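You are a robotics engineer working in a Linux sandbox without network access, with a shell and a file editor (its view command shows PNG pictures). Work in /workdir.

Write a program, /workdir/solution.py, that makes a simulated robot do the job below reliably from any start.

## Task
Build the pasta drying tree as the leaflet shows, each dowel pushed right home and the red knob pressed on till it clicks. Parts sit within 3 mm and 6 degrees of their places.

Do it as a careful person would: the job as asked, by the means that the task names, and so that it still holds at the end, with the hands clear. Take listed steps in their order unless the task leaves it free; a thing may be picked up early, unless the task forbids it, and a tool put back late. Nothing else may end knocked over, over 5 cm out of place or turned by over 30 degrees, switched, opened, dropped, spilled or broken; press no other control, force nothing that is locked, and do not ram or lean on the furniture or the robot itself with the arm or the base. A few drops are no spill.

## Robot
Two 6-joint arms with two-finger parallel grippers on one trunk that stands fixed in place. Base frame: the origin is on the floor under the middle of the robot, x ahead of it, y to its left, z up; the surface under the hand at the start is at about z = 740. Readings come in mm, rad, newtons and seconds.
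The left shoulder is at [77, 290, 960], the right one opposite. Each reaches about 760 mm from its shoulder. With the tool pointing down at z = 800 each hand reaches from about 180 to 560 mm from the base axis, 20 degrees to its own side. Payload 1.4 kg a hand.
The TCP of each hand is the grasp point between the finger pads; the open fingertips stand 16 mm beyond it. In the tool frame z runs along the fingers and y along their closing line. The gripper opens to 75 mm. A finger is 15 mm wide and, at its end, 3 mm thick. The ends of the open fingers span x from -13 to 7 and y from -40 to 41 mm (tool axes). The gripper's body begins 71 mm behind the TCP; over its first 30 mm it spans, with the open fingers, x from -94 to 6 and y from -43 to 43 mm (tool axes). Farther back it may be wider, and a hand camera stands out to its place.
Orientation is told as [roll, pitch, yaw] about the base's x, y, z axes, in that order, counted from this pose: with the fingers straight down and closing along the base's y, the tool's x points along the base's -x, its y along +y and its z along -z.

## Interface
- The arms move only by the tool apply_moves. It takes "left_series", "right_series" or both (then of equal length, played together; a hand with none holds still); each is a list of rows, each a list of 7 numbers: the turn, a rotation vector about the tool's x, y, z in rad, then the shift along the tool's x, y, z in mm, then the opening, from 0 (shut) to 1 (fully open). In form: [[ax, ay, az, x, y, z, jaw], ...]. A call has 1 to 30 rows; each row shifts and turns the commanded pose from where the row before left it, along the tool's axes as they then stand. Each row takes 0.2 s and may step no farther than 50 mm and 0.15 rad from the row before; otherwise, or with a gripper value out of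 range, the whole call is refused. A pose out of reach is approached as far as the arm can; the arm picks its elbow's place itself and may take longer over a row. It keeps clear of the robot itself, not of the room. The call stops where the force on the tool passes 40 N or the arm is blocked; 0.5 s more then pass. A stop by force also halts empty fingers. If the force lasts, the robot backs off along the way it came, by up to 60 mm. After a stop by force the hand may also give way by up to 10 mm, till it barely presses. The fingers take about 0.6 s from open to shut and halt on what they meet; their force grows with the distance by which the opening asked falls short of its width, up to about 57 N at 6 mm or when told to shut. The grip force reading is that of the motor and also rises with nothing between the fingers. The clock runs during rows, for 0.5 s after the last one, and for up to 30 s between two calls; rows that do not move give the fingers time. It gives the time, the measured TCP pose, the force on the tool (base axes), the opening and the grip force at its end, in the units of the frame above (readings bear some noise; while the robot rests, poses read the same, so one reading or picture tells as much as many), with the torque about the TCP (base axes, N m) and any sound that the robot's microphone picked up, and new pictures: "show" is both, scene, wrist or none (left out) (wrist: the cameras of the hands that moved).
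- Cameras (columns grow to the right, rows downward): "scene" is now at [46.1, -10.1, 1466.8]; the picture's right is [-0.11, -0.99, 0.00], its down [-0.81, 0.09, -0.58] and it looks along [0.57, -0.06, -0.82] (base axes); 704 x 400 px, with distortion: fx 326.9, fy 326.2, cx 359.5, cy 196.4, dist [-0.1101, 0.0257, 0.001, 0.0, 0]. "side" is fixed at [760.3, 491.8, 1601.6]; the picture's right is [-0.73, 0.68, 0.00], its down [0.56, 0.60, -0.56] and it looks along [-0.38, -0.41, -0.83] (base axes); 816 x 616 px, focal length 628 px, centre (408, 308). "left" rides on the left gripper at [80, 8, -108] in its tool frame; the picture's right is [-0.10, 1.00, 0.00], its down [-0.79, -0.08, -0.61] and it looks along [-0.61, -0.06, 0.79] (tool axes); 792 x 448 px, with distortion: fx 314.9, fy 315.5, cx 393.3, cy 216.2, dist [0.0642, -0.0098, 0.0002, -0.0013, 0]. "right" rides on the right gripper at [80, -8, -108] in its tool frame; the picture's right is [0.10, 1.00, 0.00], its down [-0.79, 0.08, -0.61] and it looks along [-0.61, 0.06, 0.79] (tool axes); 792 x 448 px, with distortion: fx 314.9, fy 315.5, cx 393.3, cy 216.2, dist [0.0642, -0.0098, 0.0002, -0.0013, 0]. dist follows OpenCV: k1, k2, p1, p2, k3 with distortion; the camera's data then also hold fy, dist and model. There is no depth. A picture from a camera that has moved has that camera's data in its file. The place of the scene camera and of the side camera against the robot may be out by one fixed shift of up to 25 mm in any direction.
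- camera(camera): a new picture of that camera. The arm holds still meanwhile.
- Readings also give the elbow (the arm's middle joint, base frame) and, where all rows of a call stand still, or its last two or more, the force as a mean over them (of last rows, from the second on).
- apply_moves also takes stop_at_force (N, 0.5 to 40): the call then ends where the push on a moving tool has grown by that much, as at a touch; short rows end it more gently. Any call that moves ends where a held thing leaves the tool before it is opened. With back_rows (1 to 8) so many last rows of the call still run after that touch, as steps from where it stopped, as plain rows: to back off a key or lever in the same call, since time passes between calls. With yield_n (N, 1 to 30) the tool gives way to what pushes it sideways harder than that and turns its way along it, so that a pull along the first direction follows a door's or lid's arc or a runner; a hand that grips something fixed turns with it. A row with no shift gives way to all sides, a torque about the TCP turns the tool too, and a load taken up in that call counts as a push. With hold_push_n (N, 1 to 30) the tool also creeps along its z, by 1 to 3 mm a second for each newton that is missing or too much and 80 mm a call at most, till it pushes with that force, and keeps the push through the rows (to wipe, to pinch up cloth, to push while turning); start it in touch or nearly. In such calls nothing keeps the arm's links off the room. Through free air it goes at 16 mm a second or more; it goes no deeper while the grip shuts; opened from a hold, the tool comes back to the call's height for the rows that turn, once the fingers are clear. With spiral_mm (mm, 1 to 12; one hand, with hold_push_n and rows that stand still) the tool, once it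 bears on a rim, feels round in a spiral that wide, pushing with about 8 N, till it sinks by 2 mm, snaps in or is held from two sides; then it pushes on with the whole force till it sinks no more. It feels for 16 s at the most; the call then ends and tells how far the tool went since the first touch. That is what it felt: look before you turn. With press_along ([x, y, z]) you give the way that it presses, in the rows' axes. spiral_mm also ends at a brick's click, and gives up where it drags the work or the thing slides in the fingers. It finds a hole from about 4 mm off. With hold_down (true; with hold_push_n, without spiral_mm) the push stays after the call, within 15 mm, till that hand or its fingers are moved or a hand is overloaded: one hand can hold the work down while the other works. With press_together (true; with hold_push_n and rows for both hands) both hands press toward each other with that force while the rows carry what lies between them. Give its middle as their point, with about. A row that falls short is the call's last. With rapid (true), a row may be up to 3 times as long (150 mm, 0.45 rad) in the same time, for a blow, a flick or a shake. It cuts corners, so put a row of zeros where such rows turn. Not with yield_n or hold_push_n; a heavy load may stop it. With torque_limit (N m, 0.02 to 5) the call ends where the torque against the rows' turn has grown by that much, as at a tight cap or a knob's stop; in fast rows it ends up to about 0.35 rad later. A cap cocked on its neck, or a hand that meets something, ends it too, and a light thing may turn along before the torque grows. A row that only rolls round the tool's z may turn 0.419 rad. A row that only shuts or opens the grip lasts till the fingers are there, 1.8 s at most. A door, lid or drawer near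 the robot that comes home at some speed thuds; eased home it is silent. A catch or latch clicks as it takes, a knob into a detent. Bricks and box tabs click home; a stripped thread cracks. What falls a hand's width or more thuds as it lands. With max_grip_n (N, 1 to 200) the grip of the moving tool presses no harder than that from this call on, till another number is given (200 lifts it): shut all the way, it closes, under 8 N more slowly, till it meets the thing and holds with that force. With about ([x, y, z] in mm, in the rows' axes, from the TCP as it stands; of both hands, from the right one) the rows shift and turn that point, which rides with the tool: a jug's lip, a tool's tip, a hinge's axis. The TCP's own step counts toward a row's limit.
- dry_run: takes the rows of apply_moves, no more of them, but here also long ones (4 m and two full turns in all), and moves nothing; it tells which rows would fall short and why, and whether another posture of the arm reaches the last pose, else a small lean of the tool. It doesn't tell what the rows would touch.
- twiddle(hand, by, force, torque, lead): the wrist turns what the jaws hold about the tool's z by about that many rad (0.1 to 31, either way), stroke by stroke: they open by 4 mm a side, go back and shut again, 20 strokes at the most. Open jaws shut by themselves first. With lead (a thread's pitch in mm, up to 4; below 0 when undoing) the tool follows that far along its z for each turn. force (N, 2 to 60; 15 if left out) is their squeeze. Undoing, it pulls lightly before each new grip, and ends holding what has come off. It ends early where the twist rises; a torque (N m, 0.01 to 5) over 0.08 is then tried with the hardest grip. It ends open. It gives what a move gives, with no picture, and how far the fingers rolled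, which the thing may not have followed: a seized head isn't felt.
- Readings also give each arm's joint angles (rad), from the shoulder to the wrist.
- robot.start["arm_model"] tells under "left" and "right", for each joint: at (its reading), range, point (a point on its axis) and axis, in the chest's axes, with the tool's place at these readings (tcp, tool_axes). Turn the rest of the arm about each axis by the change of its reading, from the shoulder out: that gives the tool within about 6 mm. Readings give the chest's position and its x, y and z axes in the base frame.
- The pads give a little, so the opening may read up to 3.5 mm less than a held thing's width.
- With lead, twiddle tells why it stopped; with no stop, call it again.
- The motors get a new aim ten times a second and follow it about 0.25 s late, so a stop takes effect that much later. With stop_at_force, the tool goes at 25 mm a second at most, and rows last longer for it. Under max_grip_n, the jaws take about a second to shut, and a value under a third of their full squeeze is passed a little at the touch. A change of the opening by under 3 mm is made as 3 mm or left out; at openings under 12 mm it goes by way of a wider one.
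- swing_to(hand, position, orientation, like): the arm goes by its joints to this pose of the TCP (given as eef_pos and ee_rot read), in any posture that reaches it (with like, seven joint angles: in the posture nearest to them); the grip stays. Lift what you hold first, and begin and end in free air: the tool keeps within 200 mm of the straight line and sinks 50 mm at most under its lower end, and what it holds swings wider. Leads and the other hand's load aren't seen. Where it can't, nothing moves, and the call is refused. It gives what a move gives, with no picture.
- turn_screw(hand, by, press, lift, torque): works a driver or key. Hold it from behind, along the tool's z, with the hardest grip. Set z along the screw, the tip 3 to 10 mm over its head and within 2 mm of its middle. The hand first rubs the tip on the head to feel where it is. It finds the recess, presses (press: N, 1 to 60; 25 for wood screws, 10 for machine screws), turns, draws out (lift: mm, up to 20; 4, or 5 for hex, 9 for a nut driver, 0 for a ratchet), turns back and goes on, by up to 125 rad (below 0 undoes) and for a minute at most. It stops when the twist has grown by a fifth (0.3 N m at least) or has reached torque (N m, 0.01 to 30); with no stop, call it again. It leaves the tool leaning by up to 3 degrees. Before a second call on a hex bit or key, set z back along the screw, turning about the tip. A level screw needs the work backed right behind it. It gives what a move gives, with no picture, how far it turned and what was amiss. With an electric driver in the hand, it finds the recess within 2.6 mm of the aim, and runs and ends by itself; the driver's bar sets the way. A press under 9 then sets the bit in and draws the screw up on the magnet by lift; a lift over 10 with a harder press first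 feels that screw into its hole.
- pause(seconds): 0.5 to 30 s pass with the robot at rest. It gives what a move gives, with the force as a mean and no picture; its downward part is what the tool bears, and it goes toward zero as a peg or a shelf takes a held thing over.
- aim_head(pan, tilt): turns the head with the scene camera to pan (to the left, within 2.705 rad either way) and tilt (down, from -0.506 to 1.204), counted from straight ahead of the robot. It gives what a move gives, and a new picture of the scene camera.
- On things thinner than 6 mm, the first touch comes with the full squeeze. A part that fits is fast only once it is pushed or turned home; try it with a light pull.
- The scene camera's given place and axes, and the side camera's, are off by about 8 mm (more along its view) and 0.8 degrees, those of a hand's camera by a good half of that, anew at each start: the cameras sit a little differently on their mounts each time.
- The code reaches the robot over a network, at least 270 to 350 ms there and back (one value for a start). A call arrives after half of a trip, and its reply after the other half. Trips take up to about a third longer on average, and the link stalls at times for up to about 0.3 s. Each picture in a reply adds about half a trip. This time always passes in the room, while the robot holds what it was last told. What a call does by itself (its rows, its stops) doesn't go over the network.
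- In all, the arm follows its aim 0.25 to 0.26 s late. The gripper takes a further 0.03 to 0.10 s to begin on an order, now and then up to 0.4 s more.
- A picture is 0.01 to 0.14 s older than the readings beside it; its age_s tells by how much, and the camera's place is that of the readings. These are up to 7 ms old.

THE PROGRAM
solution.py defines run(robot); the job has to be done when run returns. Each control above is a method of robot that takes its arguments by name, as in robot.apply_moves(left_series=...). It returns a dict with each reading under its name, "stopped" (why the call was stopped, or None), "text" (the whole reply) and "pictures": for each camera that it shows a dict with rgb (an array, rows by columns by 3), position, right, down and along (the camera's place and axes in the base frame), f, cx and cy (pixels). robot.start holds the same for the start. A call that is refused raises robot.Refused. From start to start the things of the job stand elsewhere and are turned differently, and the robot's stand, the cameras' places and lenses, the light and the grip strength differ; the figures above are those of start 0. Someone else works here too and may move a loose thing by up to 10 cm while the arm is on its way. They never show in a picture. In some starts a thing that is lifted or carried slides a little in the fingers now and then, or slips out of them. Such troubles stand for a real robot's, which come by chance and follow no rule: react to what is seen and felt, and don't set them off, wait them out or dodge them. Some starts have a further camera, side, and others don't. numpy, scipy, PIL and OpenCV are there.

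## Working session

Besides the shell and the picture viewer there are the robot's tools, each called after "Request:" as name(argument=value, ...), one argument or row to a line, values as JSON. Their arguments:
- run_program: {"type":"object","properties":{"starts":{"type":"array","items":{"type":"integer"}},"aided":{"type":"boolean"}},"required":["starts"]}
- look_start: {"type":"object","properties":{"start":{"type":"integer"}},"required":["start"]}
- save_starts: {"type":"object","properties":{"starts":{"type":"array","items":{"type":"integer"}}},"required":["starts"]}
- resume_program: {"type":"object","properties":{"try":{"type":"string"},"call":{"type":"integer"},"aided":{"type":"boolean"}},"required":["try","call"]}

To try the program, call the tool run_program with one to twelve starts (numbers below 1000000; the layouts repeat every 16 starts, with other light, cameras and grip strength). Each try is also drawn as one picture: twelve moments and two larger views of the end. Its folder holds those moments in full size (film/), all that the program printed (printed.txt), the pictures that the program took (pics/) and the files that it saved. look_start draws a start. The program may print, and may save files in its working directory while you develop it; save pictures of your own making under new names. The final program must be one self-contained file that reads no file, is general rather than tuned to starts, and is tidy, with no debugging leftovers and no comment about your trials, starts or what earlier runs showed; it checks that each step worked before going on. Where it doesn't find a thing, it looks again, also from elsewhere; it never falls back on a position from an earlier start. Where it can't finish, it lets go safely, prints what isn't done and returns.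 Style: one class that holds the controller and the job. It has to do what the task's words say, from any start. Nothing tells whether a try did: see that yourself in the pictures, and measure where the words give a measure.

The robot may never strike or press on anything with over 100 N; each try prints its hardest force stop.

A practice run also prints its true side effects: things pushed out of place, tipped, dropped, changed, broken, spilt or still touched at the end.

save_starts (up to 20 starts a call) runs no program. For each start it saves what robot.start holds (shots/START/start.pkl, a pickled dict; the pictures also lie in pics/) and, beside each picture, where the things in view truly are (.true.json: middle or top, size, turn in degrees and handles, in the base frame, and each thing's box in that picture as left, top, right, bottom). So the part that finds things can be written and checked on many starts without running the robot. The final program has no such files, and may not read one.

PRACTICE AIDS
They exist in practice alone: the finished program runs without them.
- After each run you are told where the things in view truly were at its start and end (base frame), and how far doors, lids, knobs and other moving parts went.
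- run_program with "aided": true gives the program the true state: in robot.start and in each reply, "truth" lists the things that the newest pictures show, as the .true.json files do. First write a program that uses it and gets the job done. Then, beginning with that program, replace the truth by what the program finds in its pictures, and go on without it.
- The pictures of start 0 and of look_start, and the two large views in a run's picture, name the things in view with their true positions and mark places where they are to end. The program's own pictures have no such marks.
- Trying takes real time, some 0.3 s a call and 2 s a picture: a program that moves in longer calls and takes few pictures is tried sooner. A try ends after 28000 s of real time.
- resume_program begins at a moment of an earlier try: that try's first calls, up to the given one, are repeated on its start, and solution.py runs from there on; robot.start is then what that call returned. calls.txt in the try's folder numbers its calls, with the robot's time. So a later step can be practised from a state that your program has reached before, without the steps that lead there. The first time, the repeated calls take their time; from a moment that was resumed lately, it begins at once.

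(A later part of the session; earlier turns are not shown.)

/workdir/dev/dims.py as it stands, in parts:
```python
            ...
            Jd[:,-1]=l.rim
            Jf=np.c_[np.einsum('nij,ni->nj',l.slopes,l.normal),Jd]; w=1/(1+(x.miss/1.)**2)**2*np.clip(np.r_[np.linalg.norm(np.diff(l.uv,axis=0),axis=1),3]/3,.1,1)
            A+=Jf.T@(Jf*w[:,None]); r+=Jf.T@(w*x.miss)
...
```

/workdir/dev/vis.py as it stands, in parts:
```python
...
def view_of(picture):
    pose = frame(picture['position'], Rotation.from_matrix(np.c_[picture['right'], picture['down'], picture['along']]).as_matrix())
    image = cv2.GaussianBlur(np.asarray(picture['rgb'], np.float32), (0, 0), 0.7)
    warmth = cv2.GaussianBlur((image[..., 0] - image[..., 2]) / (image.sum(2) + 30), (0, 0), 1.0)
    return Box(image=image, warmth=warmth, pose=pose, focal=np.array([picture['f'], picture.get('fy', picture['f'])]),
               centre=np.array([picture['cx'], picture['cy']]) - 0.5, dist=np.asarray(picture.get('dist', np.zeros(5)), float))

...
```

```bash
mkdir -p /workdir/dev/src; cd /workdir/dev/src; cat > 10_geometry.py <<'E'
"""Builds the pasta drying tree with two soft arms.

One Kalman filter holds the places of the parts together with the errors of the arms and cameras, and is
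fed with the edges that the cameras see. Lengths are in mm, angles in rad, poses are 4 x 4 matrices.
"""

from types import SimpleNamespace as Box

import cv2
import numpy as np
from scipy.spatial import ConvexHull
from scipy.spatial.transform import Rotation

# ---------------------------------------------------------------------------------------------- poses

X, Y, Z = np.eye(3)
DEGREE = np.pi / 180


def length(vectors):
    return np.linalg.norm(vectors, axis=-1)


def unit(vectors):
    return vectors / np.maximum(length(vectors), 1e-12)[..., None]


def frame(at=(0, 0, 0), axes=np.eye(3)):
    """A pose, or a stack of poses, from its origin and its axes (as columns)."""
    pose = np.zeros(np.broadcast_shapes(np.shape(at)[:-1], np.shape(axes)[:-2]) + (4, 4))
    pose[..., :3, :3], pose[..., :3, 3], pose[..., 3, 3] = axes, at, 1
    return pose


def shift(x=0.0, y=0.0, z=0.0):
    return frame(np.stack(np.broadcast_arrays(x, y, z), -1))


def spin(axis, angle):
    vectors = np.multiply.outer(angle, axis)
    return frame(axes=Rotation.from_rotvec(vectors.reshape(-1, 3)).as_matrix().reshape(vectors.shape + (3,)))


def twist(six):
    return frame(six[:3], cv2.Rodrigues(np.array(six[3:], float))[0])


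def twist_of(pose):
    return np.r_[pose[:3, 3], Rotation.from_matrix(pose[:3, :3]).as_rotvec()]


def inverse(pose):
    back = np.swapaxes(pose[..., :3, :3], -1, -2)
    return frame(-(back @ pose[..., :3, 3:])[..., 0], back)


def carry(pose, points):
    moved = np.atleast_2d(points) @ np.swapaxes(pose[..., :3, :3], -1, -2) + pose[..., None, :3, 3]
    return moved[..., 0, :] if np.ndim(points) == 1 else moved


def adjoint(pose):
    """Turns a small motion along a pose's own axes into one along its parent's."""
    axes = pose[:3, :3]
    return np.block([[axes, np.cross(pose[:3, 3], axes.T).T], [np.zeros((3, 3)), axes]])


def glide(start, end, shares):
    """Poses on the straight way between two poses."""
    step = twist_of(inverse(start) @ end)
    return np.array([start @ twist(step * share) for share in shares])


def heading(vector):
    return np.arctan2(vector[..., 1], vector[..., 0])


def wrapped(angle, period=2 * np.pi):
    return (angle + period / 2) % period - period / 2


def mesh(*ranges):
    """All combinations of the given values, one flat array for each."""
    return [values.ravel() for values in np.meshgrid(*ranges, indexing='ij')]


def spread(shifts, degrees):
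    """The covariance of a pose from its standard deviations."""
    return np.diag(np.r_[np.broadcast_to(shifts, 3), np.broadcast_to(degrees, 3) * DEGREE] ** 2)


def hand_down(pitch=0.0, yaw=0.0):
    """The hand's attitude with the fingers down, then tipped forward by pitch and turned by yaw."""
    return spin(Z, yaw) @ spin(Y, np.pi - np.asarray(pitch))


E
cat > 20_robot.py <<'E'
# ---------------------------------------------------------------------------------------------- the robot

HANDS = ('left', 'right')
OTHER = {'left': 'right', 'right': 'left'}
SHOULDER = {'left': np.array([60.0, 300.0, 960.0]), 'right': np.array([60.0, -300.0, 960.0])}
HIP, UPPER_ARM, FOREARM, CRANK, WRIST = 20.0, 264.0, 252.3, 0.2402, 74.0
WRIST_TO_TCP = np.array([44.0, 0.0, 166.3])
JOINT_LOW = np.array([-2.3, -1.45, 0.5, -1.5, -1.3, -2.0])
JOINT_HIGH = np.array([2.3, 2.0, 2.9, 1.5, 1.3, 2.0])
JOINT_STIFFNESS = np.array([80.0, 80.0, 80.0, 10.0, 10.0, 10.0]) * 1000   # N mm per rad
JOINT_FRICTION = np.array([2.5, 3.5, 3.5, 3.0, 3.0, 3.0]) / 1000          # rad by which a joint trails its aim
JOINT_LEVER = np.array([450.0, 450.0, 350.0, 250.0, 200.0, 150.0])        # mm of travel per rad, roughly
FULL_GAP = 75.0
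PARK = {'left': shift(200, 480, 1000) @ hand_down(0.2, 0.9), 'right': shift(200, -480, 1000) @ hand_down(0.2, -0.9)}
ROBOT_PLATE = (shift(-80, 0, 860), np.array([200.0, 420.0, 30.0]))
ROBOT_MAST = (shift(-20, 0, 1200), np.array([70.0, 70.0, 340.0]))

# The left finger in the tool frame, with y counted from the pad: cross sections, and the edges that its camera sees.
FINGER_SECTIONS = ([(6.3, -0.9, 17), (6.3, 2.3, 17), (-3, -0.6, 17), (-3, 2.3, 17)],
                   [(6.3, 0.9, -13), (6.3, 7.5, -13), (-30, 0.8, -13), (-30, 7.5, -13)],
                   [(6.4, 3.7, -62), (6.4, 24, -52), (6.4, 24, -62), (-75, 3.7, -62), (-75, 24, -62)])
FINGER_EDGES = (((6.3, -0.69, 13.8), (6.38, 2.81, -45.3)), ((-6.2, -0.37, 12.6), (-36.8, 1.23, -20.9)),
                ((6.1, 2.86, 13.1), (6.19, 7.0, -10.1)), ((6.22, 8.32, -14.9), (6.53, 22.8, -50.0)))
# Balls (x, y, z, radius) that fill one finger, and the rest of the hand with its camera.
FINGER_BALLS = np.array([(2, 1, 12.5, 4.5), (-1, 2, 3, 8), (-3, 4, -12, 10), (-20, 4, -13, 9), (-7, 8, -33, 14),
                         (-35, 8, -35, 14), (-10, 12, -52, 16), (-40, 12, -54, 16)], float)
HAND_BALLS = np.array([(x, y, -86, 27) for x in (-70, -44, -18) for y in (-32, 0, 32)]
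                      + [(-44, 0, -128, 38), (-44, 0, -166, 42), (82, 0, -115, 25), (35, 0, -118, 22)], float)


def arm_at(hand, joints):
    """The tool's pose, and a point on and the direction of each joint's axis, for one or many postures."""
    swing, shoulder, elbow, nod, wag, roll = np.moveaxis(joints, -1, 0)
    links = [frame(SHOULDER[hand]) @ spin(Z, swing)]
    links.append(links[-1] @ shift(x=HIP) @ spin(Y, shoulder))
    links.append(links[-1] @ shift(z=UPPER_ARM) @ spin(Y, elbow - CRANK))
    links.append(links[-1] @ shift(z=FOREARM) @ spin(Y, nod + CRANK))
    links.append(links[-1] @ shift(z=WRIST) @ spin(X, wag))
    links.append(links[-1] @ spin(Z, roll))
    return Box(tool=links[-1] @ frame(WRIST_TO_TCP), points=np.stack([link[..., :3, 3] for link in links], -2),
               axes=np.stack([link[..., :3, k] for link, k in zip(links, (2, 1, 1, 1, 0, 2))], -2))


def joints_at(hand, tool):
    """The elbow-up posture for one or many tool poses; a pose beyond reach gives a stretched elbow."""
    wrist = carry(tool, -WRIST_TO_TCP) - SHOULDER[hand]
    swing = heading(wrist)
    axes = spin(Z, -swing) @ tool
    pitch = np.arctan2(axes[..., 0, 2], axes[..., 2, 2]) % (2 * np.pi)
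    out = length(wrist[..., :2]) - HIP - WRIST * np.sin(pitch)
    up = wrist[..., 2] - WRIST * np.cos(pitch)
    bend = np.arccos(np.clip((out ** 2 + up ** 2 - UPPER_ARM ** 2 - FOREARM ** 2) / (2 * UPPER_ARM * FOREARM), -1, 1))
    shoulder = np.arctan2(out, up) - np.arctan2(FOREARM * np.sin(bend), UPPER_ARM + FOREARM * np.cos(bend))
    return np.stack([swing, shoulder, bend + CRANK, pitch - shoulder - bend - CRANK,
                     -np.arcsin(np.clip(axes[..., 1, 2], -1, 1)), np.arctan2(axes[..., 1, 0], axes[..., 1, 1])], -1)


def leeway(joints):
    """The least distance of any joint from its limit; below 0 the posture is out of reach."""
    return np.minimum(joints - JOINT_LOW, JOINT_HIGH - joints).min(-1)


def strain(joints):
    """A cost that prefers postures with a straight wrist and room to spare."""
    return 0.6 * joints[..., 4] ** 2 + 0.25 * joints[..., 5] ** 2 + 12 * np.clip(0.2 - leeway(joints), 0, None)


def place_balls(pose, balls):
    centres = carry(pose, balls[:, :3])
    return np.concatenate([centres, np.broadcast_to(balls[:, 3:], centres.shape[:-1] + (1,))], -1)


def finger_balls(gap):
    return np.vstack([(FINGER_BALLS + (0, gap / 2, 0, 0)) * (1, side, 1, 1) for side in (-1, 1)])


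def link_balls(arm):
    """Balls that fill the upper arm, the forearm and the wrist."""
    places = [(1, 0.4, 45), (1, 0.7, 45), (2, 0, 55), (2, 0.25, 48), (2, 0.5, 42), (2, 0.75, 40), (3, 0, 45)]
    centres = np.stack([arm.points[..., k, :] * (1 - s) + arm.points[..., k + 1, :] * s for k, s, _ in places], -2)
    return np.concatenate([centres, np.broadcast_to([[r] for *_, r in places], centres.shape[:-1] + (1,))], -1)


def gap_to_box(balls, pose, half):
    beyond = np.abs((balls[..., :3] - pose[:3, 3]) @ pose[:3, :3]) - half
    return (length(np.maximum(beyond, 0)) + np.minimum(beyond.max(-1), 0) - balls[..., 3]).min(-1)


def gap_to_balls(balls, others):
    square = (balls[..., :3] ** 2).sum(-1)[..., None] + (others[:, :3] ** 2).sum(-1) - 2 * balls[..., :3] @ others[:, :3].T
    return (np.sqrt(np.maximum(square, 0)) - balls[..., 3:] - others[:, 3]).min((-1, -2))


E
cat > 30_shapes.py <<'E'
# ---------------------------------------------------------------------------------------------- the parts

def slab(x0, x1, y0, y1, z0, z1):
    return np.column_stack(mesh((x0, x1), (y0, y1), (z0, z1))).astype(float)


def tenon(z0, z1):
    return np.vstack([slab(-12, 12, -8, 8, z0, z1 - 2), slab(-10, 10, -6, 6, z1, z1)])


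def lathe(profile, sides):
    angles = (np.arange(sides) + 0.5) * 2 * np.pi / sides
    return np.vstack([np.c_[r * np.cos(angles), r * np.sin(angles), np.full(sides, z)] for r, z in profile])


def octagon(height):
    radius = 20 / np.cos(np.pi / 8)
    return lathe([(radius, 0), (radius, height)], 8)


def planes_of(corners):
    return np.unique(np.round(ConvexHull(corners).equations, 5), axis=0)


def within(solids, points):
    inside = [(points @ planes[:, :3].T + planes[:, 3]).max(1) < 0 for planes in solids]
    return np.any([np.zeros(len(points), bool)] + inside, 0)


def edge_rows(corners, step):
    """Samples along the edges of a convex piece: point, tangent, and the normals of the two faces."""
    corners = np.unique(np.round(corners, 6), axis=0)
    hull, rows = ConvexHull(corners), []
    for face, neighbours in enumerate(hull.neighbors):
        for corner, other in enumerate(neighbours):
            first, second = hull.equations[[face, other], :3]
            if other > face and first @ second < 0.9999:
                a, b = corners[np.delete(hull.simplices[face], corner)]
                count = max(1, round(length(b - a) / step))
                rows += [(a + (b - a) * (k + 0.5) / count, unit(b - a), first, second) for k in range(count)]
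    return np.array(rows)


def mark_rows(points, tangents, normal):
    """Samples of a line that is drawn on a face."""
    return np.stack(np.broadcast_arrays(points, unit(tangents), normal, normal), 1)


def shape(pieces, step=3.0, marks=()):
    """A body of convex pieces: its solids, and samples of all edges but the seams between the pieces."""
    solids, kept = [planes_of(piece) for piece in pieces], list(marks)
    for k, piece in enumerate(pieces):
        rows, others = edge_rows(piece, step), solids[:k] + solids[k + 1:]
        keep = ~within(others, rows[:, 0] + 0.02 * (rows[:, 2] + rows[:, 3]))
        for near, far in ((2, 3), (3, 2)):
            normal = rows[:, near].copy()
            onward = rows[:, 0] + 0.05 * unit(rows[:, far] - normal * np.sum(normal * rows[:, far], 1, keepdims=True))
            below, above = within(others, onward - 0.02 * normal), within(others, onward + 0.02 * normal)
            keep &= above | ~below
            rows[below & above, far] = normal[below & above]
        kept.append(rows[keep])
    points, tangents, first, second = np.swapaxes(np.concatenate(kept), 0, 1)
    bend = np.sum(first * second, 1)
    return Box(solids=solids, points=points, tangents=tangents, first=first, second=second,
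               smooth=(bend > 0.8) & (bend < 0.9999))


def kind(label, pieces, bulk, step=3.0, marks=(), pits=()):
    """A kind of thing. bulk: boxes round it, the main one first. pits: the mouths of its dark holes."""
    boxes = [(frame((corners.max(0) + corners.min(0)) / 2), np.ptp(corners, axis=0) / 2) for corners in bulk]
    balls = []
    for pose, half in boxes:
        radius = half.min()
        places = mesh(*[np.linspace(radius - h, h - radius, int(np.ceil(min(h / radius, 12)))) for h in half])
        balls += [(*centre, radius) for centre in np.column_stack(places) + pose[:3, 3]]
    return Box(label=label, fine=shape(pieces, step, marks), rough=shape(bulk[:1], max(step, boxes[0][1].max() / 7)),
               boxes=boxes, balls=np.array(balls), middle=boxes[0][0][:3, 3], pits=pits)


def rim_of(mouth, radius=5.3):
    angles = np.arange(16) * np.pi / 8
    ring = np.c_[np.cos(angles), np.sin(angles), 0 * angles] @ mouth[:3, :3].T
    return mark_rows(mouth[:3, 3] + radius * ring, np.cross(mouth[:3, 2], ring), mouth[:3, 2])


def gripper_solids(gap):
    pieces = [slab(-94, 6.4, -50, 50, -120, -61), slab(-80, -8, -36, 36, -210, -120), slab(62, 102, -20, 20, -140, -118)]
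    for side in (-1, 1):
        pieces += [(np.array(a + b) + (0, gap / 2, 0)) * (1, side, 1) for a, b in zip(FINGER_SECTIONS, FINGER_SECTIONS[1:])]
    return [planes_of(piece) for piece in pieces]


def finger_marks(gap):
    rows = []
    for side in (-1, 1):
        for ends in FINGER_EDGES:
            a, b = (np.array(ends) + (0, gap / 2, 0)) * (1, side, 1)
            rows.append(mark_rows(np.linspace(a, b, 16), b - a, X))
    return shape([], marks=rows)


# Each part has its origin at the middle of the end that goes on first, and is pushed home against its z.
TABLE = 740.0
BAR_HEIGHT, PLAIN_HEIGHT, DRILLED_HEIGHT, KNOB_CENTRE = 30.0, 99.2, 165.0, 21.5
DOWEL_LENGTH, DOWEL_RISE, HOLE_DEPTH, RACK_HEIGHT = 190.0, 12 * DEGREE, 15.0, 21.0
LAID = spin(Y, np.pi / 2) @ spin(Z, np.pi)   # takes z to x, and x up
MOUTHS = [spin(Z, (k - 2) * np.pi / 4) @ shift(20, 0, 45 + 15 * k) @ LAID for k in range(8)]
DOWEL_SEATS = [mouth @ spin(Y, DOWEL_RISE) @ shift(z=-HOLE_DEPTH) for mouth in MOUTHS]
KNOB_PROFILE = [(15.5 * np.cos(a), KNOB_CENTRE + 15.5 * np.sin(a)) for a in np.arange(-45, 90, 15) * DEGREE]

FOOT = kind('foot bar', [slab(-140, -25.3, -25, 25, 0, 30), slab(25.3, 140, -25, 25, 0, 30),
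                         slab(-25.3, 25.3, -25, 25, 0, 15), tenon(15, 56)],
            [slab(-140, 140, -25, 25, 0, 30), slab(-12, 12, -8, 8, 30, 56)])
CROSS = kind('cross bar', [slab(-25, 25, -140, -25.4, 0, 30), slab(-25, 25, 25.4, 140, 0, 30),
                           slab(-25, 25, -25.4, -8.25, 15, 30), slab(-25, 25, 8.25, 25.4, 15, 30),
                           slab(-25, -12.3, -8.25, 8.25, 15, 30), slab(12.3, 25, -8.25, 8.25, 15, 30)],
             [slab(-25, 25, -140, 140, 0, 30)], pits=[shift(z=30)])
PLAIN = kind('plain post', [octagon(PLAIN_HEIGHT), tenon(PLAIN_HEIGHT, 121.3)],
             [slab(-19, 19, -19, 19, 0, 105), slab(-12, 12, -8, 8, 105, 121.3)], 2.0)
DRILLED = kind('drilled post', [octagon(DRILLED_HEIGHT), lathe([(5, DRILLED_HEIGHT), (5, 176), (4, 177)], 24)],
               [slab(-19, 19, -19, 19, 0, DRILLED_HEIGHT), slab(-5, 5, -5, 5, DRILLED_HEIGHT, 177)], 2.0,
               [rim_of(mouth) for mouth in MOUTHS], MOUTHS)
DOWEL = kind('dowel', [lathe([(4, 0), (5, 1), (5, DOWEL_LENGTH - 1), (4, DOWEL_LENGTH)], 24)],
             [slab(-4.5, 4.5, -4.5, 4.5, 0, DOWEL_LENGTH)])
KNOB = kind('knob', [lathe(KNOB_PROFILE, 32), lathe([(12.5, 0), (12.5, 11)], 32)], [slab(-13, 13, -13, 13, 4, 35)])
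RACK = kind('dowel rest', [slab(-72, 72, -154, 154, 0, 6)], [slab(-72, 72, -154, 154, 0, 19)], 6.0)
LEAFLET = kind('leaflet', [slab(0, 4, -210, 210, 0, 308)], [slab(0, 4, -210, 210, 0, 308)], 12.0)
DOWELS = [f'dowel {k + 1}' for k in range(8)]
KINDS = {'foot': FOOT, 'cross': CROSS, 'drilled': DRILLED, 'plain': PLAIN, 'knob': KNOB,
         **dict.fromkeys(DOWELS, DOWEL), 'rack': RACK, 'leaflet': LEAFLET}


E
cat > 40_pictures.py <<'E'
# ---------------------------------------------------------------------------------------------- pictures

def view_of(camera, picture):
    """A picture made ready for measuring. Its tone is high on wood and on the knob, and low on the table."""
    axes = Rotation.from_matrix(np.c_[picture['right'], picture['down'], picture['along']]).as_matrix()
    image = cv2.GaussianBlur(np.asarray(picture['rgb'], np.float32), (0, 0), 0.7)
    return Box(camera=camera, image=image, tone=np.log(image[..., 0] + 15) - 0.5 * np.log(image[..., 2] + 15),
               given=frame(picture['position'], axes), focal=np.array([picture['f'], picture.get('fy', picture['f'])]),
               centre=np.array([picture['cx'], picture['cy']]) - 0.5, dist=np.asarray(picture.get('dist', np.zeros(5)), float))


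def project(view, points):
    """Pixels of points in the camera's frame."""
    depth = np.maximum(points[..., 2], 1e-3)
    x, y = points[..., 0] / depth, points[..., 1] / depth
    k1, k2, p1, p2, k3 = view.dist
    r2 = np.minimum(x * x + y * y, 2.5)
    gain = 1 + r2 * (k1 + r2 * (k2 + r2 * k3))
    bent = (x * gain + 2 * p1 * x * y + p2 * (r2 + 2 * x * x), y * gain + p1 * (r2 + 2 * y * y) + 2 * p2 * x * y)
    return np.stack(bent, -1) * view.focal + view.centre


def in_picture(view, points, border=4):
    pixels = project(view, points)
    return (points[..., 2] > 15) & np.all((pixels > border) & (pixels < np.array(view.tone.shape[::-1]) - 1 - border), -1)


def sample(image, pixels, method=cv2.INTER_LINEAR):
    """Values of an image at a two-dimensional array of pixels."""
    pixels = np.clip(pixels, -5000, 5000).astype(np.float32)
    return cv2.remap(image, pixels[..., 0], pixels[..., 1], method, borderMode=cv2.BORDER_REPLICATE)


def hidden(points, eye, solids, margin):
    """Which points lie behind one of the solids, grown by margin, as seen from eye."""
    covered = np.zeros(len(points), bool)
    for planes in solids:
        start = planes[:, :3] @ eye + planes[:, 3] - margin
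        slope = (points - eye) @ planes[:, :3].T
        cross = -start / np.where(np.abs(slope) < 1e-9, 1e-9, slope)
        covered |= np.where(slope < -1e-9, cross, 0).max(1) < np.where(slope < -1e-9, 1, cross).min(1).clip(None, 1)
    return covered


def visible(view, points, blockers):
    """Which points of the camera's frame show. blockers: (solids, their pose in that frame, margin)."""
    shown = in_picture(view, points)
    for solids, pose, margin in blockers:
        if shown.any():
            back = inverse(pose)
            shown[shown] = ~hidden(carry(back, points[shown]), back[:3, 3], solids, margin)
    return shown


def outline(view, model, pose, blockers=()):
    """The numbers of a shape's edge samples that show, and which of them lie on its silhouette."""
    sight = inverse(pose)[:3, 3] - model.points
    first, second = np.sum(sight * model.first, 1) > 0, np.sum(sight * model.second, 1) > 0
    picks = np.flatnonzero(np.where(model.smooth, first ^ second, first | second))
    picks = picks[visible(view, carry(pose, model.points[picks]), [(model.solids, pose, -0.05), *blockers])]
    return picks, (first ^ second)[picks]


def trace(view, model, pose, picks):
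    """Where edge samples lie in the picture, their outward normals, and how they move with the shape's pose."""
    points = carry(pose, model.points[picks])
    pixels = project(view, points)
    by_shift = np.stack([project(view, points + 0.01 * axis) - pixels for axis in (X, Y, Z)], -1) * 100
    along = unit(np.einsum('nij,nj->ni', by_shift, model.tangents[picks] @ pose[:3, :3].T))
    outward = np.einsum('nij,nj->ni', by_shift, (model.first[picks] + model.second[picks]) @ pose[:3, :3].T)
    normals = np.c_[-along[:, 1], along[:, 0]]
    normals *= np.where(np.sum(outward * normals, 1) < 0, -1, 1)[:, None]
    return Box(pixels=pixels, normals=normals, slopes=np.concatenate([by_shift, np.cross(points[:, None], by_shift)], -1))


def edges_near(view, line, reach):
    """For each sample the three strongest edges within reach: offsets along its normal, and trust from 0 to 1."""
    steps = np.arange(-reach - 1, reach + 1.01, 0.5)
    across = line.pixels[:, None] + steps[:, None] * line.normals[:, None]
    along = (line.normals[:, ::-1] * (1, -1))[:, None]
    profile = sum(sample(view.image, across + side * along, cv2.INTER_CUBIC) for side in (-1.5, 0, 1.5)) / 3
    slope = length(profile[:, 2:] - profile[:, :-2])
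    before, middle, after = slope[:, :-2], slope[:, 1:-1], slope[:, 2:]
    peaks = np.where((middle > before) & (middle >= after), middle, 0)
    places = steps[2:-2] + 0.25 * (before - after) / np.minimum(before - 2 * middle + after, -1e-6)
    best = np.argsort(-peaks, 1)[:, :3]
    strength = np.take_along_axis(peaks, best, 1)
    trust = np.clip(strength / 14 - 0.15, 0, 1) * (0.7 + 0.3 * strength / (strength[:, :1] + 1e-6))
    return np.take_along_axis(places, best, 1), trust


def contrast(tone, inner, outer):
    """From -1 to 1: how much more like wood the inner pixels are than the outer ones; 0 where the tone is blanked."""
    return np.nan_to_num(np.tanh((sample(tone, inner) - sample(tone, outer)) / 0.4))


def scan(view, eye, tone, thing, stances, spots):
    """Tries a thing in every stance on every spot; gives the poses and how well their silhouettes fit."""
    back, model, scores = inverse(eye), thing.rough, []
    gap = min(7.0, thing.boxes[0][1].min() + 1.5)
    for stance in stances:
        points = carry(stance, model.points) + spots[:, None]
        tangents, first, second = (v @ stance[:3, :3].T for v in (model.tangents, model.first, model.second))
        sight = eye[:3, 3] - points
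        rim = (np.sum(sight * first, -1) > 0) ^ (np.sum(sight * second, -1) > 0)
        used = rim.any(0)
        outward = unit(np.cross(tangents[used], sight[:, used]))
        outward *= gap * np.sign(np.sum(outward * (first + second)[used], -1, keepdims=True))
        inner, outer = (project(view, carry(back, points[:, used] + side * outward)) for side in (-0.7, 1))
        scores.append(np.sum(contrast(tone, inner, outer) * rim[:, used], 1) / rim.sum(1))
    return (frame(spots) @ stances[:, None]).reshape(-1, 4, 4), np.concatenate(scores)


def blank(view, eye, tone, thing, pose):
    """Blanks the part of a tone picture that a thing covers."""
    cover = np.zeros(tone.shape, np.uint8)
    for centre, half in thing.boxes:
        corners = carry(inverse(eye) @ pose @ centre, slab(-1, 1, -1, 1, -1, 1) * half)
        cv2.fillConvexPoly(cover, cv2.convexHull(np.round(project(view, corners)).astype(np.int32)), 1)
    tone[cover > 0] = np.nan


def darkness(view, thing, pose, blockers=()):
    """How dark the picture is where a thing at this pose (in the camera's frame) has its holes, summed over them."""
    total = 0.0
    for pit in thing.pits:
        mouth = pose @ pit
        facing = -unit(mouth[:3, 3]) @ mouth[:3, 2]
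        points = carry(mouth, np.array([(0, 0, 0.2), (16, 0, 0.2), (-16, 0, 0.2)]))
        if facing > 0.2 and visible(view, points[:1], blockers)[0]:
            hole, *beside = np.log(sample(view.image, project(view, points)[None])[0, :, 0] + 10)
            total += np.clip(np.mean(beside) - hole, 0, 1) - 0.25
    return total


E
```

```text
(no output)
```

```bash
cd /workdir/dev/src; python3 - <<'E'
s=open('20_robot.py').read()
s=s.replace("""    return Box(tool=links[-1] @ frame(WRIST_TO_TCP), points=np.stack([link[..., :3, 3] for link in links], -2),
""","""    return Box(tool=links[-1] @ frame(WRIST_TO_TCP), links=links, points=np.stack([link[..., :3, 3] for link in links], -2),
""")
open('20_robot.py','w').write(s)
s=open('30_shapes.py').read()
s=s.replace("""DOWELS = [f'dowel""","""LINK_SOLIDS = [planes_of(slab(-50, 50, -50, 50, -40, 300))]
DOWELS = [f'dowel""")
open('30_shapes.py','w').write(s)
E
cat > 50_filter.py <<'E'
# ---------------------------------------------------------------------------------------------- the job

ARM_ERROR = np.diag((np.array([1.5, 1.5, 1.5, 2.0, 2.0, 3.0]) * DEGREE) ** 2)
ARM_PLAY = spread(1.8, 0.45)
READING_NOISE = spread(0.4, 0.1)
FLIP = spin(Z, np.pi)


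class Job:
    """Sees, plans and moves. A step that fails raises RuntimeError and is tried again after a fresh look."""

    def __init__(self, robot):
        self.robot = robot
        self.values, self.parents, self.slots, self.covariance = {}, {}, {}, np.zeros((0, 0))
        self.joints, self.gap, self.force, self.mount = {}, {}, {}, {}
        self.lost, self.table = set(KINDS), None
        self.put('stand', None, frame(), spread(13, 0))
        self.put('neck', 'stand', frame(), spread(0, 0))
        self.put('scene', 'neck', frame(), spread((5, 5, 8), 0.6))
        for hand in HANDS:
            self.put(f'{hand} arm', None, np.zeros(6), ARM_ERROR)
            self.put(f'{hand} hand', f'{hand} arm', frame(), ARM_PLAY)
        self.read(robot.start)
        for hand in HANDS:
            given = view_of(hand, robot.start['pictures'][hand]).given
            self.mount[hand] = inverse(arm_at(hand, self.joints[hand]).tool) @ given
            self.put(hand, f'{hand} hand', self.mount[hand], spread(4, 0.35))
        self.aim = dict(self.joints)
        self.trim = {hand: np.zeros(6) for hand in HANDS}
        self.jaw = dict.fromkeys(HANDS, FULL_GAP)

    # ------------------------------------------------------------------------------------------ the filter
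    # Every camera, hand and thing is a node whose value is its pose on its parent; an arm's value is the
    # error of its joint readings. The covariance covers small changes of all the values.

    def put(self, name, parent, value, doubt):
        """Sets a node anew, forgetting what was known of it."""
        if name not in self.slots:
            self.slots[name] = slice(len(self.covariance), len(self.covariance) + 6)
            self.covariance = np.pad(self.covariance, (0, 6))
        slot = self.slots[name]
        self.covariance[slot], self.covariance[:, slot] = 0, 0
        self.covariance[slot, slot] = doubt
        self.values[name], self.parents[name] = value, parent

    def loosen(self, name, doubt):
        self.covariance[self.slots[name], self.slots[name]] += doubt

    def locate(self, name):
        """A node's pose in the base frame, and how that moves with the values."""
        if name is None:
            return frame(), np.zeros((6, len(self.covariance)))
        pose, slopes = self.locate(self.parents[name])
        if name.endswith(' arm'):
            hand = name.split()[0]
            arm = arm_at(hand, self.joints[hand] + self.values[name])
            slopes[:, self.slots[name]] = np.c_[np.cross(arm.points, arm.axes), arm.axes].T
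            return arm.tool, slopes
        pose = pose @ self.values[name]
        slopes[:, self.slots[name]] = adjoint(pose)
        return pose, slopes

    def pose(self, name):
        return self.locate(name)[0]

    def lineage(self, name):
        return [] if name is None else [name, *self.lineage(self.parents[name])]

    def things(self):
        return [name for name in KINDS if name in self.values and not self.lost.intersection(self.lineage(name))]

    def load(self, hand):
        return [name for name in self.things() if f'{hand} hand' in self.lineage(name)]

    def hang(self, name, parent):
        """Makes a node ride on another parent from now on."""
        (pose, slopes), (base, base_slopes) = self.locate(name), self.locate(parent)
        change = np.eye(len(self.covariance))
        change[self.slots[name]] = adjoint(inverse(pose)) @ (slopes - base_slopes)
        self.covariance = change @ self.covariance @ change.T
        self.values[name], self.parents[name] = inverse(base) @ pose, parent

    def stepped(self, values, step):
        return {name: value + step[self.slots[name]] if value.ndim == 1 else value @ twist(step[self.slots[name]])
                for name, value in values.items()}

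    def pin(self, name, base, place, shifts, degrees):
        """Tells the filter that a node lies at place on base, within these doubts along the node's own axes."""
        (pose, slopes), (base_pose, base_slopes) = self.locate(name), self.locate(base)
        slopes = adjoint(inverse(pose)) @ (slopes - base_slopes)
        gain = self.covariance @ slopes.T @ np.linalg.inv(slopes @ self.covariance @ slopes.T + spread(shifts, degrees))
        self.values = self.stepped(self.values, gain @ twist_of(inverse(pose) @ base_pose @ place))
        self.covariance = self.covariance - gain @ slopes @ self.covariance

    def read(self, reply):
        for hand in HANDS:
            axes = Rotation.from_euler('xyz', reply[f'{hand}_ee_rot']).as_matrix()
            self.note_posture(hand, frame(reply[f'{hand}_eef_pos'], axes) @ hand_down())
            self.gap[hand], self.force[hand] = reply[f'{hand}_finger_gap'], np.array(reply[f'{hand}_wrist_force'])

    def note_posture(self, hand, tool):
        """Takes a reading of the tool's pose; the farther the arm has gone, the less is known of its play."""
        joints = joints_at(hand, tool)
        way = length(joints - self.joints.get(hand, joints))
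        self.joints[hand] = joints
        if way > 1e-3:
            name, kept = f'{hand} hand', np.exp(-way / 0.8)
            self.values[name] = twist(kept * twist_of(self.values[name]))
            self.covariance[self.slots[name]] *= kept
            self.covariance[:, self.slots[name]] *= kept
            self.loosen(name, (1 - kept ** 2) * ARM_PLAY + READING_NOISE * min(1.0, way / 0.01))

    # ------------------------------------------------------------------------------------------ seeing

    def photo(self, camera):
        view = view_of(camera, self.robot.camera(camera=camera)['pictures'][camera])
        if camera == 'scene':
            self.values['neck'] = view.given
        return view

    def blockers(self, camera, eye=None):
        """All that may stand in a camera's way, by name: solids, their pose in the camera's frame, and a margin."""
        back = inverse(self.pose(camera) if eye is None else eye)
        found = {name: (KINDS[name].fine.solids, back @ self.pose(name), 0.8) for name in self.things()}
        for hand in HANDS:
            if hand == camera:
                found[f'{hand} hand'] = (gripper_solids(self.gap[hand])[-4:], inverse(self.values[hand]), 1.0)
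            else:
                found[f'{hand} hand'] = (gripper_solids(self.gap[hand]), back @ self.pose(f'{hand} hand'), 3.0)
                for k, link in enumerate(arm_at(hand, self.joints[hand]).links[1:3]):
                    found[f'{hand} link {k}'] = (LINK_SOLIDS, back @ link, 0.0)
        return found

    def lay(self, sights, root, anew):
        """Lays each sight's edges into its picture; anew also works out which of them show."""
        blockers = {camera: self.blockers(camera) for camera in {s.view.camera for s in sights}} if anew else None
        for sight in sights:
            (eye, eye_slopes), (pose, slopes) = self.locate(sight.view.camera), self.locate(sight.name)
            pose = inverse(eye) @ pose
            if anew:
                others = [b for name, b in blockers[sight.view.camera].items() if name != sight.name]
                sight.picks, sight.rim = outline(sight.view, sight.model, pose, others)
            sight.line = trace(sight.view, sight.model, pose, sight.picks)
            sight.modes = adjoint(inverse(eye)) @ (slopes - eye_slopes) @ root
        return [sight for sight in sights if len(sight.picks)]

    def hunt(self, sights):
        """A coarse search along the filter's main doubts for the step that best lays the silhouettes on wood."""
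        stride = max(1, sum(sight.rim.sum() for sight in sights) // 200)
        rims = [(s, np.flatnonzero(s.rim)[::stride]) for s in sights if s.rim.any()]
        moves = [s.line.slopes[picks].reshape(-1, 6) @ s.modes for s, picks in rims]
        if not moves:
            return 0.0
        _, sizes, modes = np.linalg.svd(np.vstack(moves) / np.sqrt(sum(map(len, moves)) / 2), full_matrices=False)
        modes = modes[sizes > 1.0][:8].T
        if not modes.size:
            return 0.0
        random, mean, root = np.random.default_rng(0), np.zeros(modes.shape[1]), 1.3 * np.eye(modes.shape[1])
        for gap, count in ((5, 5000), (4, 2000), (3, 1000), (2.5, 800), (2, 600), (1.5, 600)):
            tries = mean + random.standard_normal((count, len(mean))) @ root.T
            scores = -0.3 * np.sum(tries ** 2, 1)
            for (sight, picks), move in zip(rims, moves):
                pixels = sight.line.pixels[picks] + (tries @ (move @ modes).T).reshape(count, -1, 2)
                reach = gap * sight.line.normals[picks] * (0.5 if sight.view.camera == 'scene' else 1)
                scores += contrast(sight.view.tone, pixels - reach, pixels + reach).sum(1)
            best, weights = tries[np.argsort(-scores)[:30]], np.linspace(1, 0.1, 30) ** 2
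            mean = np.average(best, 0, weights)
            root = np.linalg.cholesky(1.5 * np.atleast_2d(np.cov(best.T, aweights=weights)) + 0.03 * root @ root.T)
        return modes @ best[:5].mean(0)

    def fit(self, sights):
        """Updates the filter with the edges of these sights, and notes on each the share of them that was found."""
        sizes, axes = np.linalg.eigh(self.covariance)
        root = axes[:, sizes > 1e-12] * np.sqrt(sizes[sizes > 1e-12])
        prior, total = self.values, np.zeros(root.shape[1])
        for sight in sights:
            sight.share = 0.0
        total += self.hunt(self.lay(sights, root, True))
        for number, width in enumerate((4, 3, 2, 1.4, 1, 0.7, 0.5, 0.5)):
            self.values = self.stepped(prior, root @ total)
            shown = self.lay(sights, root, number in (0, 4))
            for sight in shown:
                sight.width = max(0.5, width * (0.6 if sight.view.camera == 'scene' else 1))
                sight.offsets, sight.trust = edges_near(sight.view, sight.line, max(2, round(2 * sight.width)))
                sight.slopes = np.einsum('nij,ni->nj', sight.line.slopes, sight.line.normals)
                sight.density = np.clip(np.r_[length(np.diff(sight.line.pixels, axis=0)), 3] / 3, 0.2, 1)
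            step = np.zeros(len(total))
            for _ in range(3):
                information, pull = np.eye(len(total)), -total
                for sight in shown:
                    weights, offsets = self.match(sight, sight.slopes @ (sight.modes @ step))
                    information = information + sight.modes.T @ (sight.slopes.T * weights @ sight.slopes) @ sight.modes
                    pull = pull + sight.modes.T @ (sight.slopes.T @ (weights * offsets))
                step = np.linalg.solve(information, pull)
            total += step
        self.values = self.stepped(prior, root @ total)
        self.covariance = root @ np.linalg.solve(information, root.T)

    @staticmethod
    def match(sight, expected):
        """Picks for each sample the edge that agrees best with the offset expected; gives weights and offsets."""
        agreement = sight.trust / (1 + ((sight.offsets - expected[:, None]) / (1.5 * sight.width)) ** 2) ** 2
        best = (np.arange(len(expected)), np.argmax(agreement, 1))
        sight.hits = (np.abs(sight.offsets[best] - expected) < 1) & (sight.trust[best] > 0.15)
        sight.share = np.average(sight.hits, weights=sight.density * np.where(sight.rim, 1, 0.3))
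        return agreement[best] * sight.density / max(1.0, sight.width) ** 2, sight.offsets[best]

    def see(self, views, names=None):
        """Fits the things to the pictures. Gives, for each thing that should show, whether it is where it was thought."""
        names = [name for name in self.things() if KINDS[name].tracked] if names is None else names
        sights = [Box(view=view, name=name, model=KINDS[name].fine) for view in views for name in names
                  if in_picture(view, carry(inverse(self.pose(view.camera)) @ self.pose(name), KINDS[name].balls[:, :3]), -40).any()]
        before, seen = (self.values, self.covariance), {}
        while sights:
            self.fit(sights)
            for name in {sight.name for sight in sights}:
                own = [sight for sight in sights if sight.name == name and len(sight.picks)]
                extent = [sight.density.sum() for sight in own]
                if sum(extent) > 8:
                    seen[name] = np.average([sight.share for sight in own], weights=extent) > 0.45
            if all(seen.get(sight.name, True) for sight in sights):
                break
            self.values, self.covariance = before
            sights = [sight for sight in sights if seen.get(sight.name, False)]
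        return seen

    def look(self, *cameras):
        return self.see([self.photo(camera) for camera in cameras])

    def find_mount(self, hand, views):
        """Finds where a hand's camera sits, from the edges of the open fingers."""
        model, mount = finger_marks(self.gap[hand]), self.mount[hand]
        moves = np.column_stack(mesh(*[np.arange(-12, 12.1, 1.5)] * 3))
        scores = 0
        for view in views:
            normals = trace(view, model, inverse(mount), slice(None)).normals
            pixels = project(view, carry(inverse(mount), model.points - moves[:, None]))
            image = np.log(view.image + 15)
            profile = np.array([sample(image, pixels + step * normals) for step in range(-3, 4)])
            scores = scores + np.minimum(length(profile[2:] - profile[:-2]).max(0), 0.25).mean(1)
        self.put(hand, f'{hand} hand', frame(moves[np.argmax(scores)]) @ mount, spread(1.5, 0.35))
        self.fit([Box(view=view, name=f'{hand} hand', model=model) for view in views])
        self.loosen(hand, spread(0.3, 0.1))

    def find_turn(self, name, views):
        """Finds how a standing post is turned, from its tenon or its holes."""
        thing, angles = KINDS[name], np.arange(0, 360 if KINDS[name].pits else 180, 4) * DEGREE
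        scores = np.zeros(len(angles))
        for view in views:
            blockers = [blocker for other, blocker in self.blockers(view.camera).items() if other != name]
            for k, pose in enumerate(inverse(self.pose(view.camera)) @ self.pose(name) @ spin(Z, angles)):
                picks, _ = outline(view, thing.fine, pose, blockers)
                if len(picks):
                    offsets, trust = edges_near(view, trace(view, thing.fine, pose, picks), 2)
                    scores[k] += np.mean((trust / (1 + offsets ** 2)).max(1)) + 0.1 * darkness(view, thing, pose, blockers)
        self.values[name] = self.values[name] @ spin(Z, angles[np.argmax(scores)])
        self.loosen(name, spread(0, (0, 0, 3)))

    def find_table(self, view):
        """The outline of the table top, from its colour."""
        cells = np.stack(np.meshgrid(np.arange(100, 1100, 10.0), np.arange(-900, 900, 10.0), [TABLE], indexing='ij'), -1)[:, :, 0]
        points = carry(inverse(self.pose('scene')), cells)
        colour = np.log(sample(cv2.blur(view.image, (3, 3)), project(view, points)) + 5)
        hue = colour - colour.mean(-1, keepdims=True)
        usual = np.median(hue[20:50, 50:110], (0, 1))
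        alike = (length(hue - usual) < max(0.08, 0.55 * length(usual))) & in_picture(view, points)
        _, labels = cv2.connectedComponents(cv2.morphologyEx(alike.astype(np.uint8), cv2.MORPH_OPEN, np.ones((3, 3))))
        top = labels == 1 + np.argmax(np.bincount(labels.ravel())[1:])
        self.table = ConvexHull(cells[top][:, :2]).equations

    def inside_table(self, points):
        """How far points lie inside the table's edge."""
        return -(points[..., :2] @ self.table[:, :2].T + self.table[:, 2]).max(-1)

    def search(self, view, tone, name, stance, angles):
        """The pose on the table in which a thing's silhouette fits a picture best, and its score."""
        thing, eye = KINDS[name], self.pose(view.camera)
        middle = carry(stance, thing.middle)
        stances = spin(Z, angles * DEGREE) @ shift(-middle[0], -middle[1]) @ stance
        best = None
        pitch = thing.pitch
        x, y = mesh(np.arange(100, 1000, pitch), np.arange(-850, 850, pitch))
        spots = np.c_[x, y, np.full(len(x), TABLE)]
        middles = carry(inverse(eye), spots + middle[2] * Z)
        tones = sample(cv2.blur(np.nan_to_num(tone), (3, 3)), project(view, middles).reshape(len(np.unique(x)), -1, 2)).ravel()
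        on_table = (self.inside_table(spots) > -10) & in_picture(view, middles)
        spots = spots[on_table & (tones > np.median(tones[on_table]) + 0.3)]
        if not len(spots):
            return None, 0.0
        poses, scores = scan(view, eye, tone, thing, stances, spots)
        return poses[np.argmax(scores)], scores.max()
E
cat > ../build.sh <<'E'
#!/bin/bash
# build.sh [debug]
cd /workdir/dev
cat src/[1-8]*.py > main.py
if [ "$1" = debug ]; then cat main.py debug.py > ../solution.py; else cat main.py src/9*.py > ../solution.py; fi
E
chmod +x ../build.sh; cd ..; python3 - <<'E'
s=open('src/30_shapes.py').read()
s=s.replace("def kind(label, pieces, bulk, step=3.0, marks=(), pits=()):","def kind(label, pieces, bulk, step=3.0, marks=(), pits=(), tracked=True):")
s=s.replace("middle=boxes[0][0][:3, 3], pits=pits)","middle=boxes[0][0][:3, 3], pits=pits, tracked=tracked,\n               pitch=np.clip(np.median(boxes[0][1]) / 3, 4, 12))")
s=s.replace("0, 19)], 6.0)","0, 19)], 6.0, tracked=False)").replace("308)], 12.0)","308)], 12.0, tracked=False)")
open('src/30_shapes.py','w').write(s)
E
cat src/[1-8]*.py > main.py; cat > t3.py <<'E'
import time; t=time.time()
from main import *
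import pickle
print('import',time.time()-t,{k:(len(v.fine.points),len(v.rough.points),len(v.balls),v.pitch) for k,v in KINDS.items()})
np.set_printoptions(precision=2,suppress=True,linewidth=200)
ims=[]
for s in (0,2,7,10):
    L=pickle.load(open(f'/workdir/runs/006_start{s}/log.pkl','rb'))
    j=Job(Box(start=L[0]))
    e=[e for e in L[1:] if 'scene' in e['pictures']][0]; j.read(e)
    v=view_of('scene',e['pictures']['scene']); j.values['neck']=v.given
    j.find_table(v); tone=v.tone.copy(); im=cv2.resize(v.image,None,fx=1.4,fy=1.4).astype(np.uint8)
    hull=np.array([(x,y,740.) for x in range(100,1100,10) for y in range(-900,900,10)]); hull=hull[np.abs(j.inside_table(hull))<5]
    for p in project(v,carry(inverse(v.given),hull)): cv2.circle(im,tuple((p*1.4).astype(int).tolist()),1,(0,255,0))
    for name,st,ang in (('leaflet',spin(Y,30.6*DEGREE),np.arange(-40,41,4)),('rack',frame(),np.arange(0,180,5)),('foot',frame(),np.arange(0,180,5)),('cross',frame(),np.arange(0,180,5)),('drilled',frame(),np.arange(0,90,30)),('plain',frame(),np.arange(0,90,30)),('knob',frame(),np.arange(0,90,30))):
        t=time.time();P,sc=j.search(v,tone,name,st,ang); print(s,name,P[:3,3],np.degrees(heading(P[:3,0])).round(),round(sc,2),round(time.time()-t,1))
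        blank(v,v.given,tone,KINDS[name],P)
        for p in project(v,carry(inverse(v.given)@P,KINDS[name].rough.points)): cv2.circle(im,tuple((p*1.4).astype(int).tolist()),1,(255,0,255))
    print([(t['name'],t['centre'][:2],t['yaw']) for t in L[0]['truth'] if t['name']!='dowel']); ims.append(im)
cv2.imwrite('/tmp/m.png',np.vstack([np.hstack(ims[:2]),np.hstack(ims[2:])])[...,::-1])
E
python3 t3.py
```

```text
import 0.659153938293457 {'foot': (638, 72, 24, np.float64(8.333333333333334)), 'cross': (598, 72, 20, np.float64(8.333333333333334)), 'drilled': (1128, 80, 7, np.float64(6.333333333333333)), 'plain': (648, 96, 7, np.float64(6.333333333333333)), 'knob': (704, 112, 2, np.float64(4.333333333333333)), 'dowel 1': (1656, 64, 12, np.float64(4.0)), 'dowel 2': (1656, 64, 12, np.float64(4.0)), 'dowel 3': (1656, 64, 12, np.float64(4.0)), 'dowel 4': (1656, 64, 12, np.float64(4.0)), 'dowel 5': (1656, 64, 12, np.float64(4.0)), 'dowel 6': (1656, 64, 12, np.float64(4.0)), 'dowel 7': (1656, 64, 12, np.float64(4.0)), 'dowel 8': (1656, 64, 12, np.float64(4.0)), 'rack': (304, 88, 96, np.float64(12.0)), 'leaflet': (248, 100, 144, np.float64(12.0))}
0 leaflet [235.89 110.   740.  ] 0.0 0.26 0.5
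0 rack [796. 146. 740.] 5.0 0.37 0.6
0 foot [833.33 450.   740.  ] 25.0 0.46 0.8
0 cross [ 483.33 -233.33  740.  ] 55.0 0.33 0.8
0 drilled [ 410.33 -400.33  740.  ] 30.0 0.48 0.3
0 plain [ 321.67 -413.    740.  ] 30.0 0.18 0.3
0 knob [ 598.33 -126.33  740.  ] 30.0 0.41 0.6
[('pegged foot bar', [366.0, -9.0], 108.0), ('cross bar', [535.0, -22.0], -167.0), ('plain post', [387.0, -403.0], 62.0), ('drilled post', [453.0, -247.0], -32.0), ('top knob', [312.0, -445.0], -168.0), ('dowel rest', [413.0, 287.0], -74.0)]
2 leaflet [584.08 439.59 740.  ] -4.0 0.25 0.8
2 rack [340. 266. 740.] 85.0 0.36 0.4
2 foot [433.33 -50.   740.  ] 135.0 0.88 0.5
2 cross [ 241.67 -425.    740.  ] 145.0 0.86 0.4
2 drilled [ 290. -223.  740.] 60.0 0.74 0.1
2 plain [252.  81. 740.] 30.0 0.68 0.2
2 knob [204.   -78.67 740.  ] 30.0 0.91 0.2
[('pegged foot bar', [437.0, -69.0], -46.0), ('cross bar', [250.0, -438.0], 145.0), ('plain post', [260.0, 64.0], 20.0), ('drilled post', [299.0, -237.0], 173.0), ('top knob', [213.0, -96.0], 90.0), ('dowel rest', [350.0, 236.0], -94.0)]
7 leaflet [680.67 230.85 740.  ] 8.0 0.31 0.8
7 rack [508. 290. 740.] 0.0 0.32 0.4
7 foot [ 566.67 -258.33  740.  ] 155.0 0.89 0.6
7 cross [283.33 358.33 740.  ] 175.0 0.44 0.3
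7 drilled [359.67 119.   740.  ] 0.0 0.75 0.1
7 plain [ 290.   -305.33  740.  ] 60.0 0.75 0.1
7 knob [ 394.67 -403.67  740.  ] 0.0 0.83 0.1
[('pegged foot bar', [445.0, 172.0], -161.0), ('cross bar', [511.0, -222.0], -117.0), ('plain post', [289.0, 24.0], -126.0), ('drilled post', [236.0, -247.0], -137.0), ('top knob', [360.0, -371.0], 38.0), ('dowel rest', [372.0, 362.0], -94.0)]
10 leaflet [704.08 512.41 740.  ] 4.0 0.27 0.8
10 rack [496. 386. 740.] 75.0 0.41 0.4
10 foot [658.33 100.   740.  ] 15.0 0.85 0.5
10 cross [ 483.33 -125.    740.  ] 25.0 0.79 0.4
10 drilled [ 296.33 -229.33  740.  ] 60.0 0.76 0.1
10 plain [429.33 157.   740.  ] 30.0 0.81 0.1
10 knob [ 390.33 -351.67  740.  ] 30.0 0.82 0.1
[('pegged foot bar', [610.0, 108.0], -162.0), ('cross bar', [456.0, -114.0], -153.0), ('plain post', [400.0, 165.0], -64.0), ('drilled post', [269.0, -208.0], -80.0), ('top knob', [364.0, -323.0], -161.0), ('dowel rest', [461.0, 359.0], -103.0)]
```

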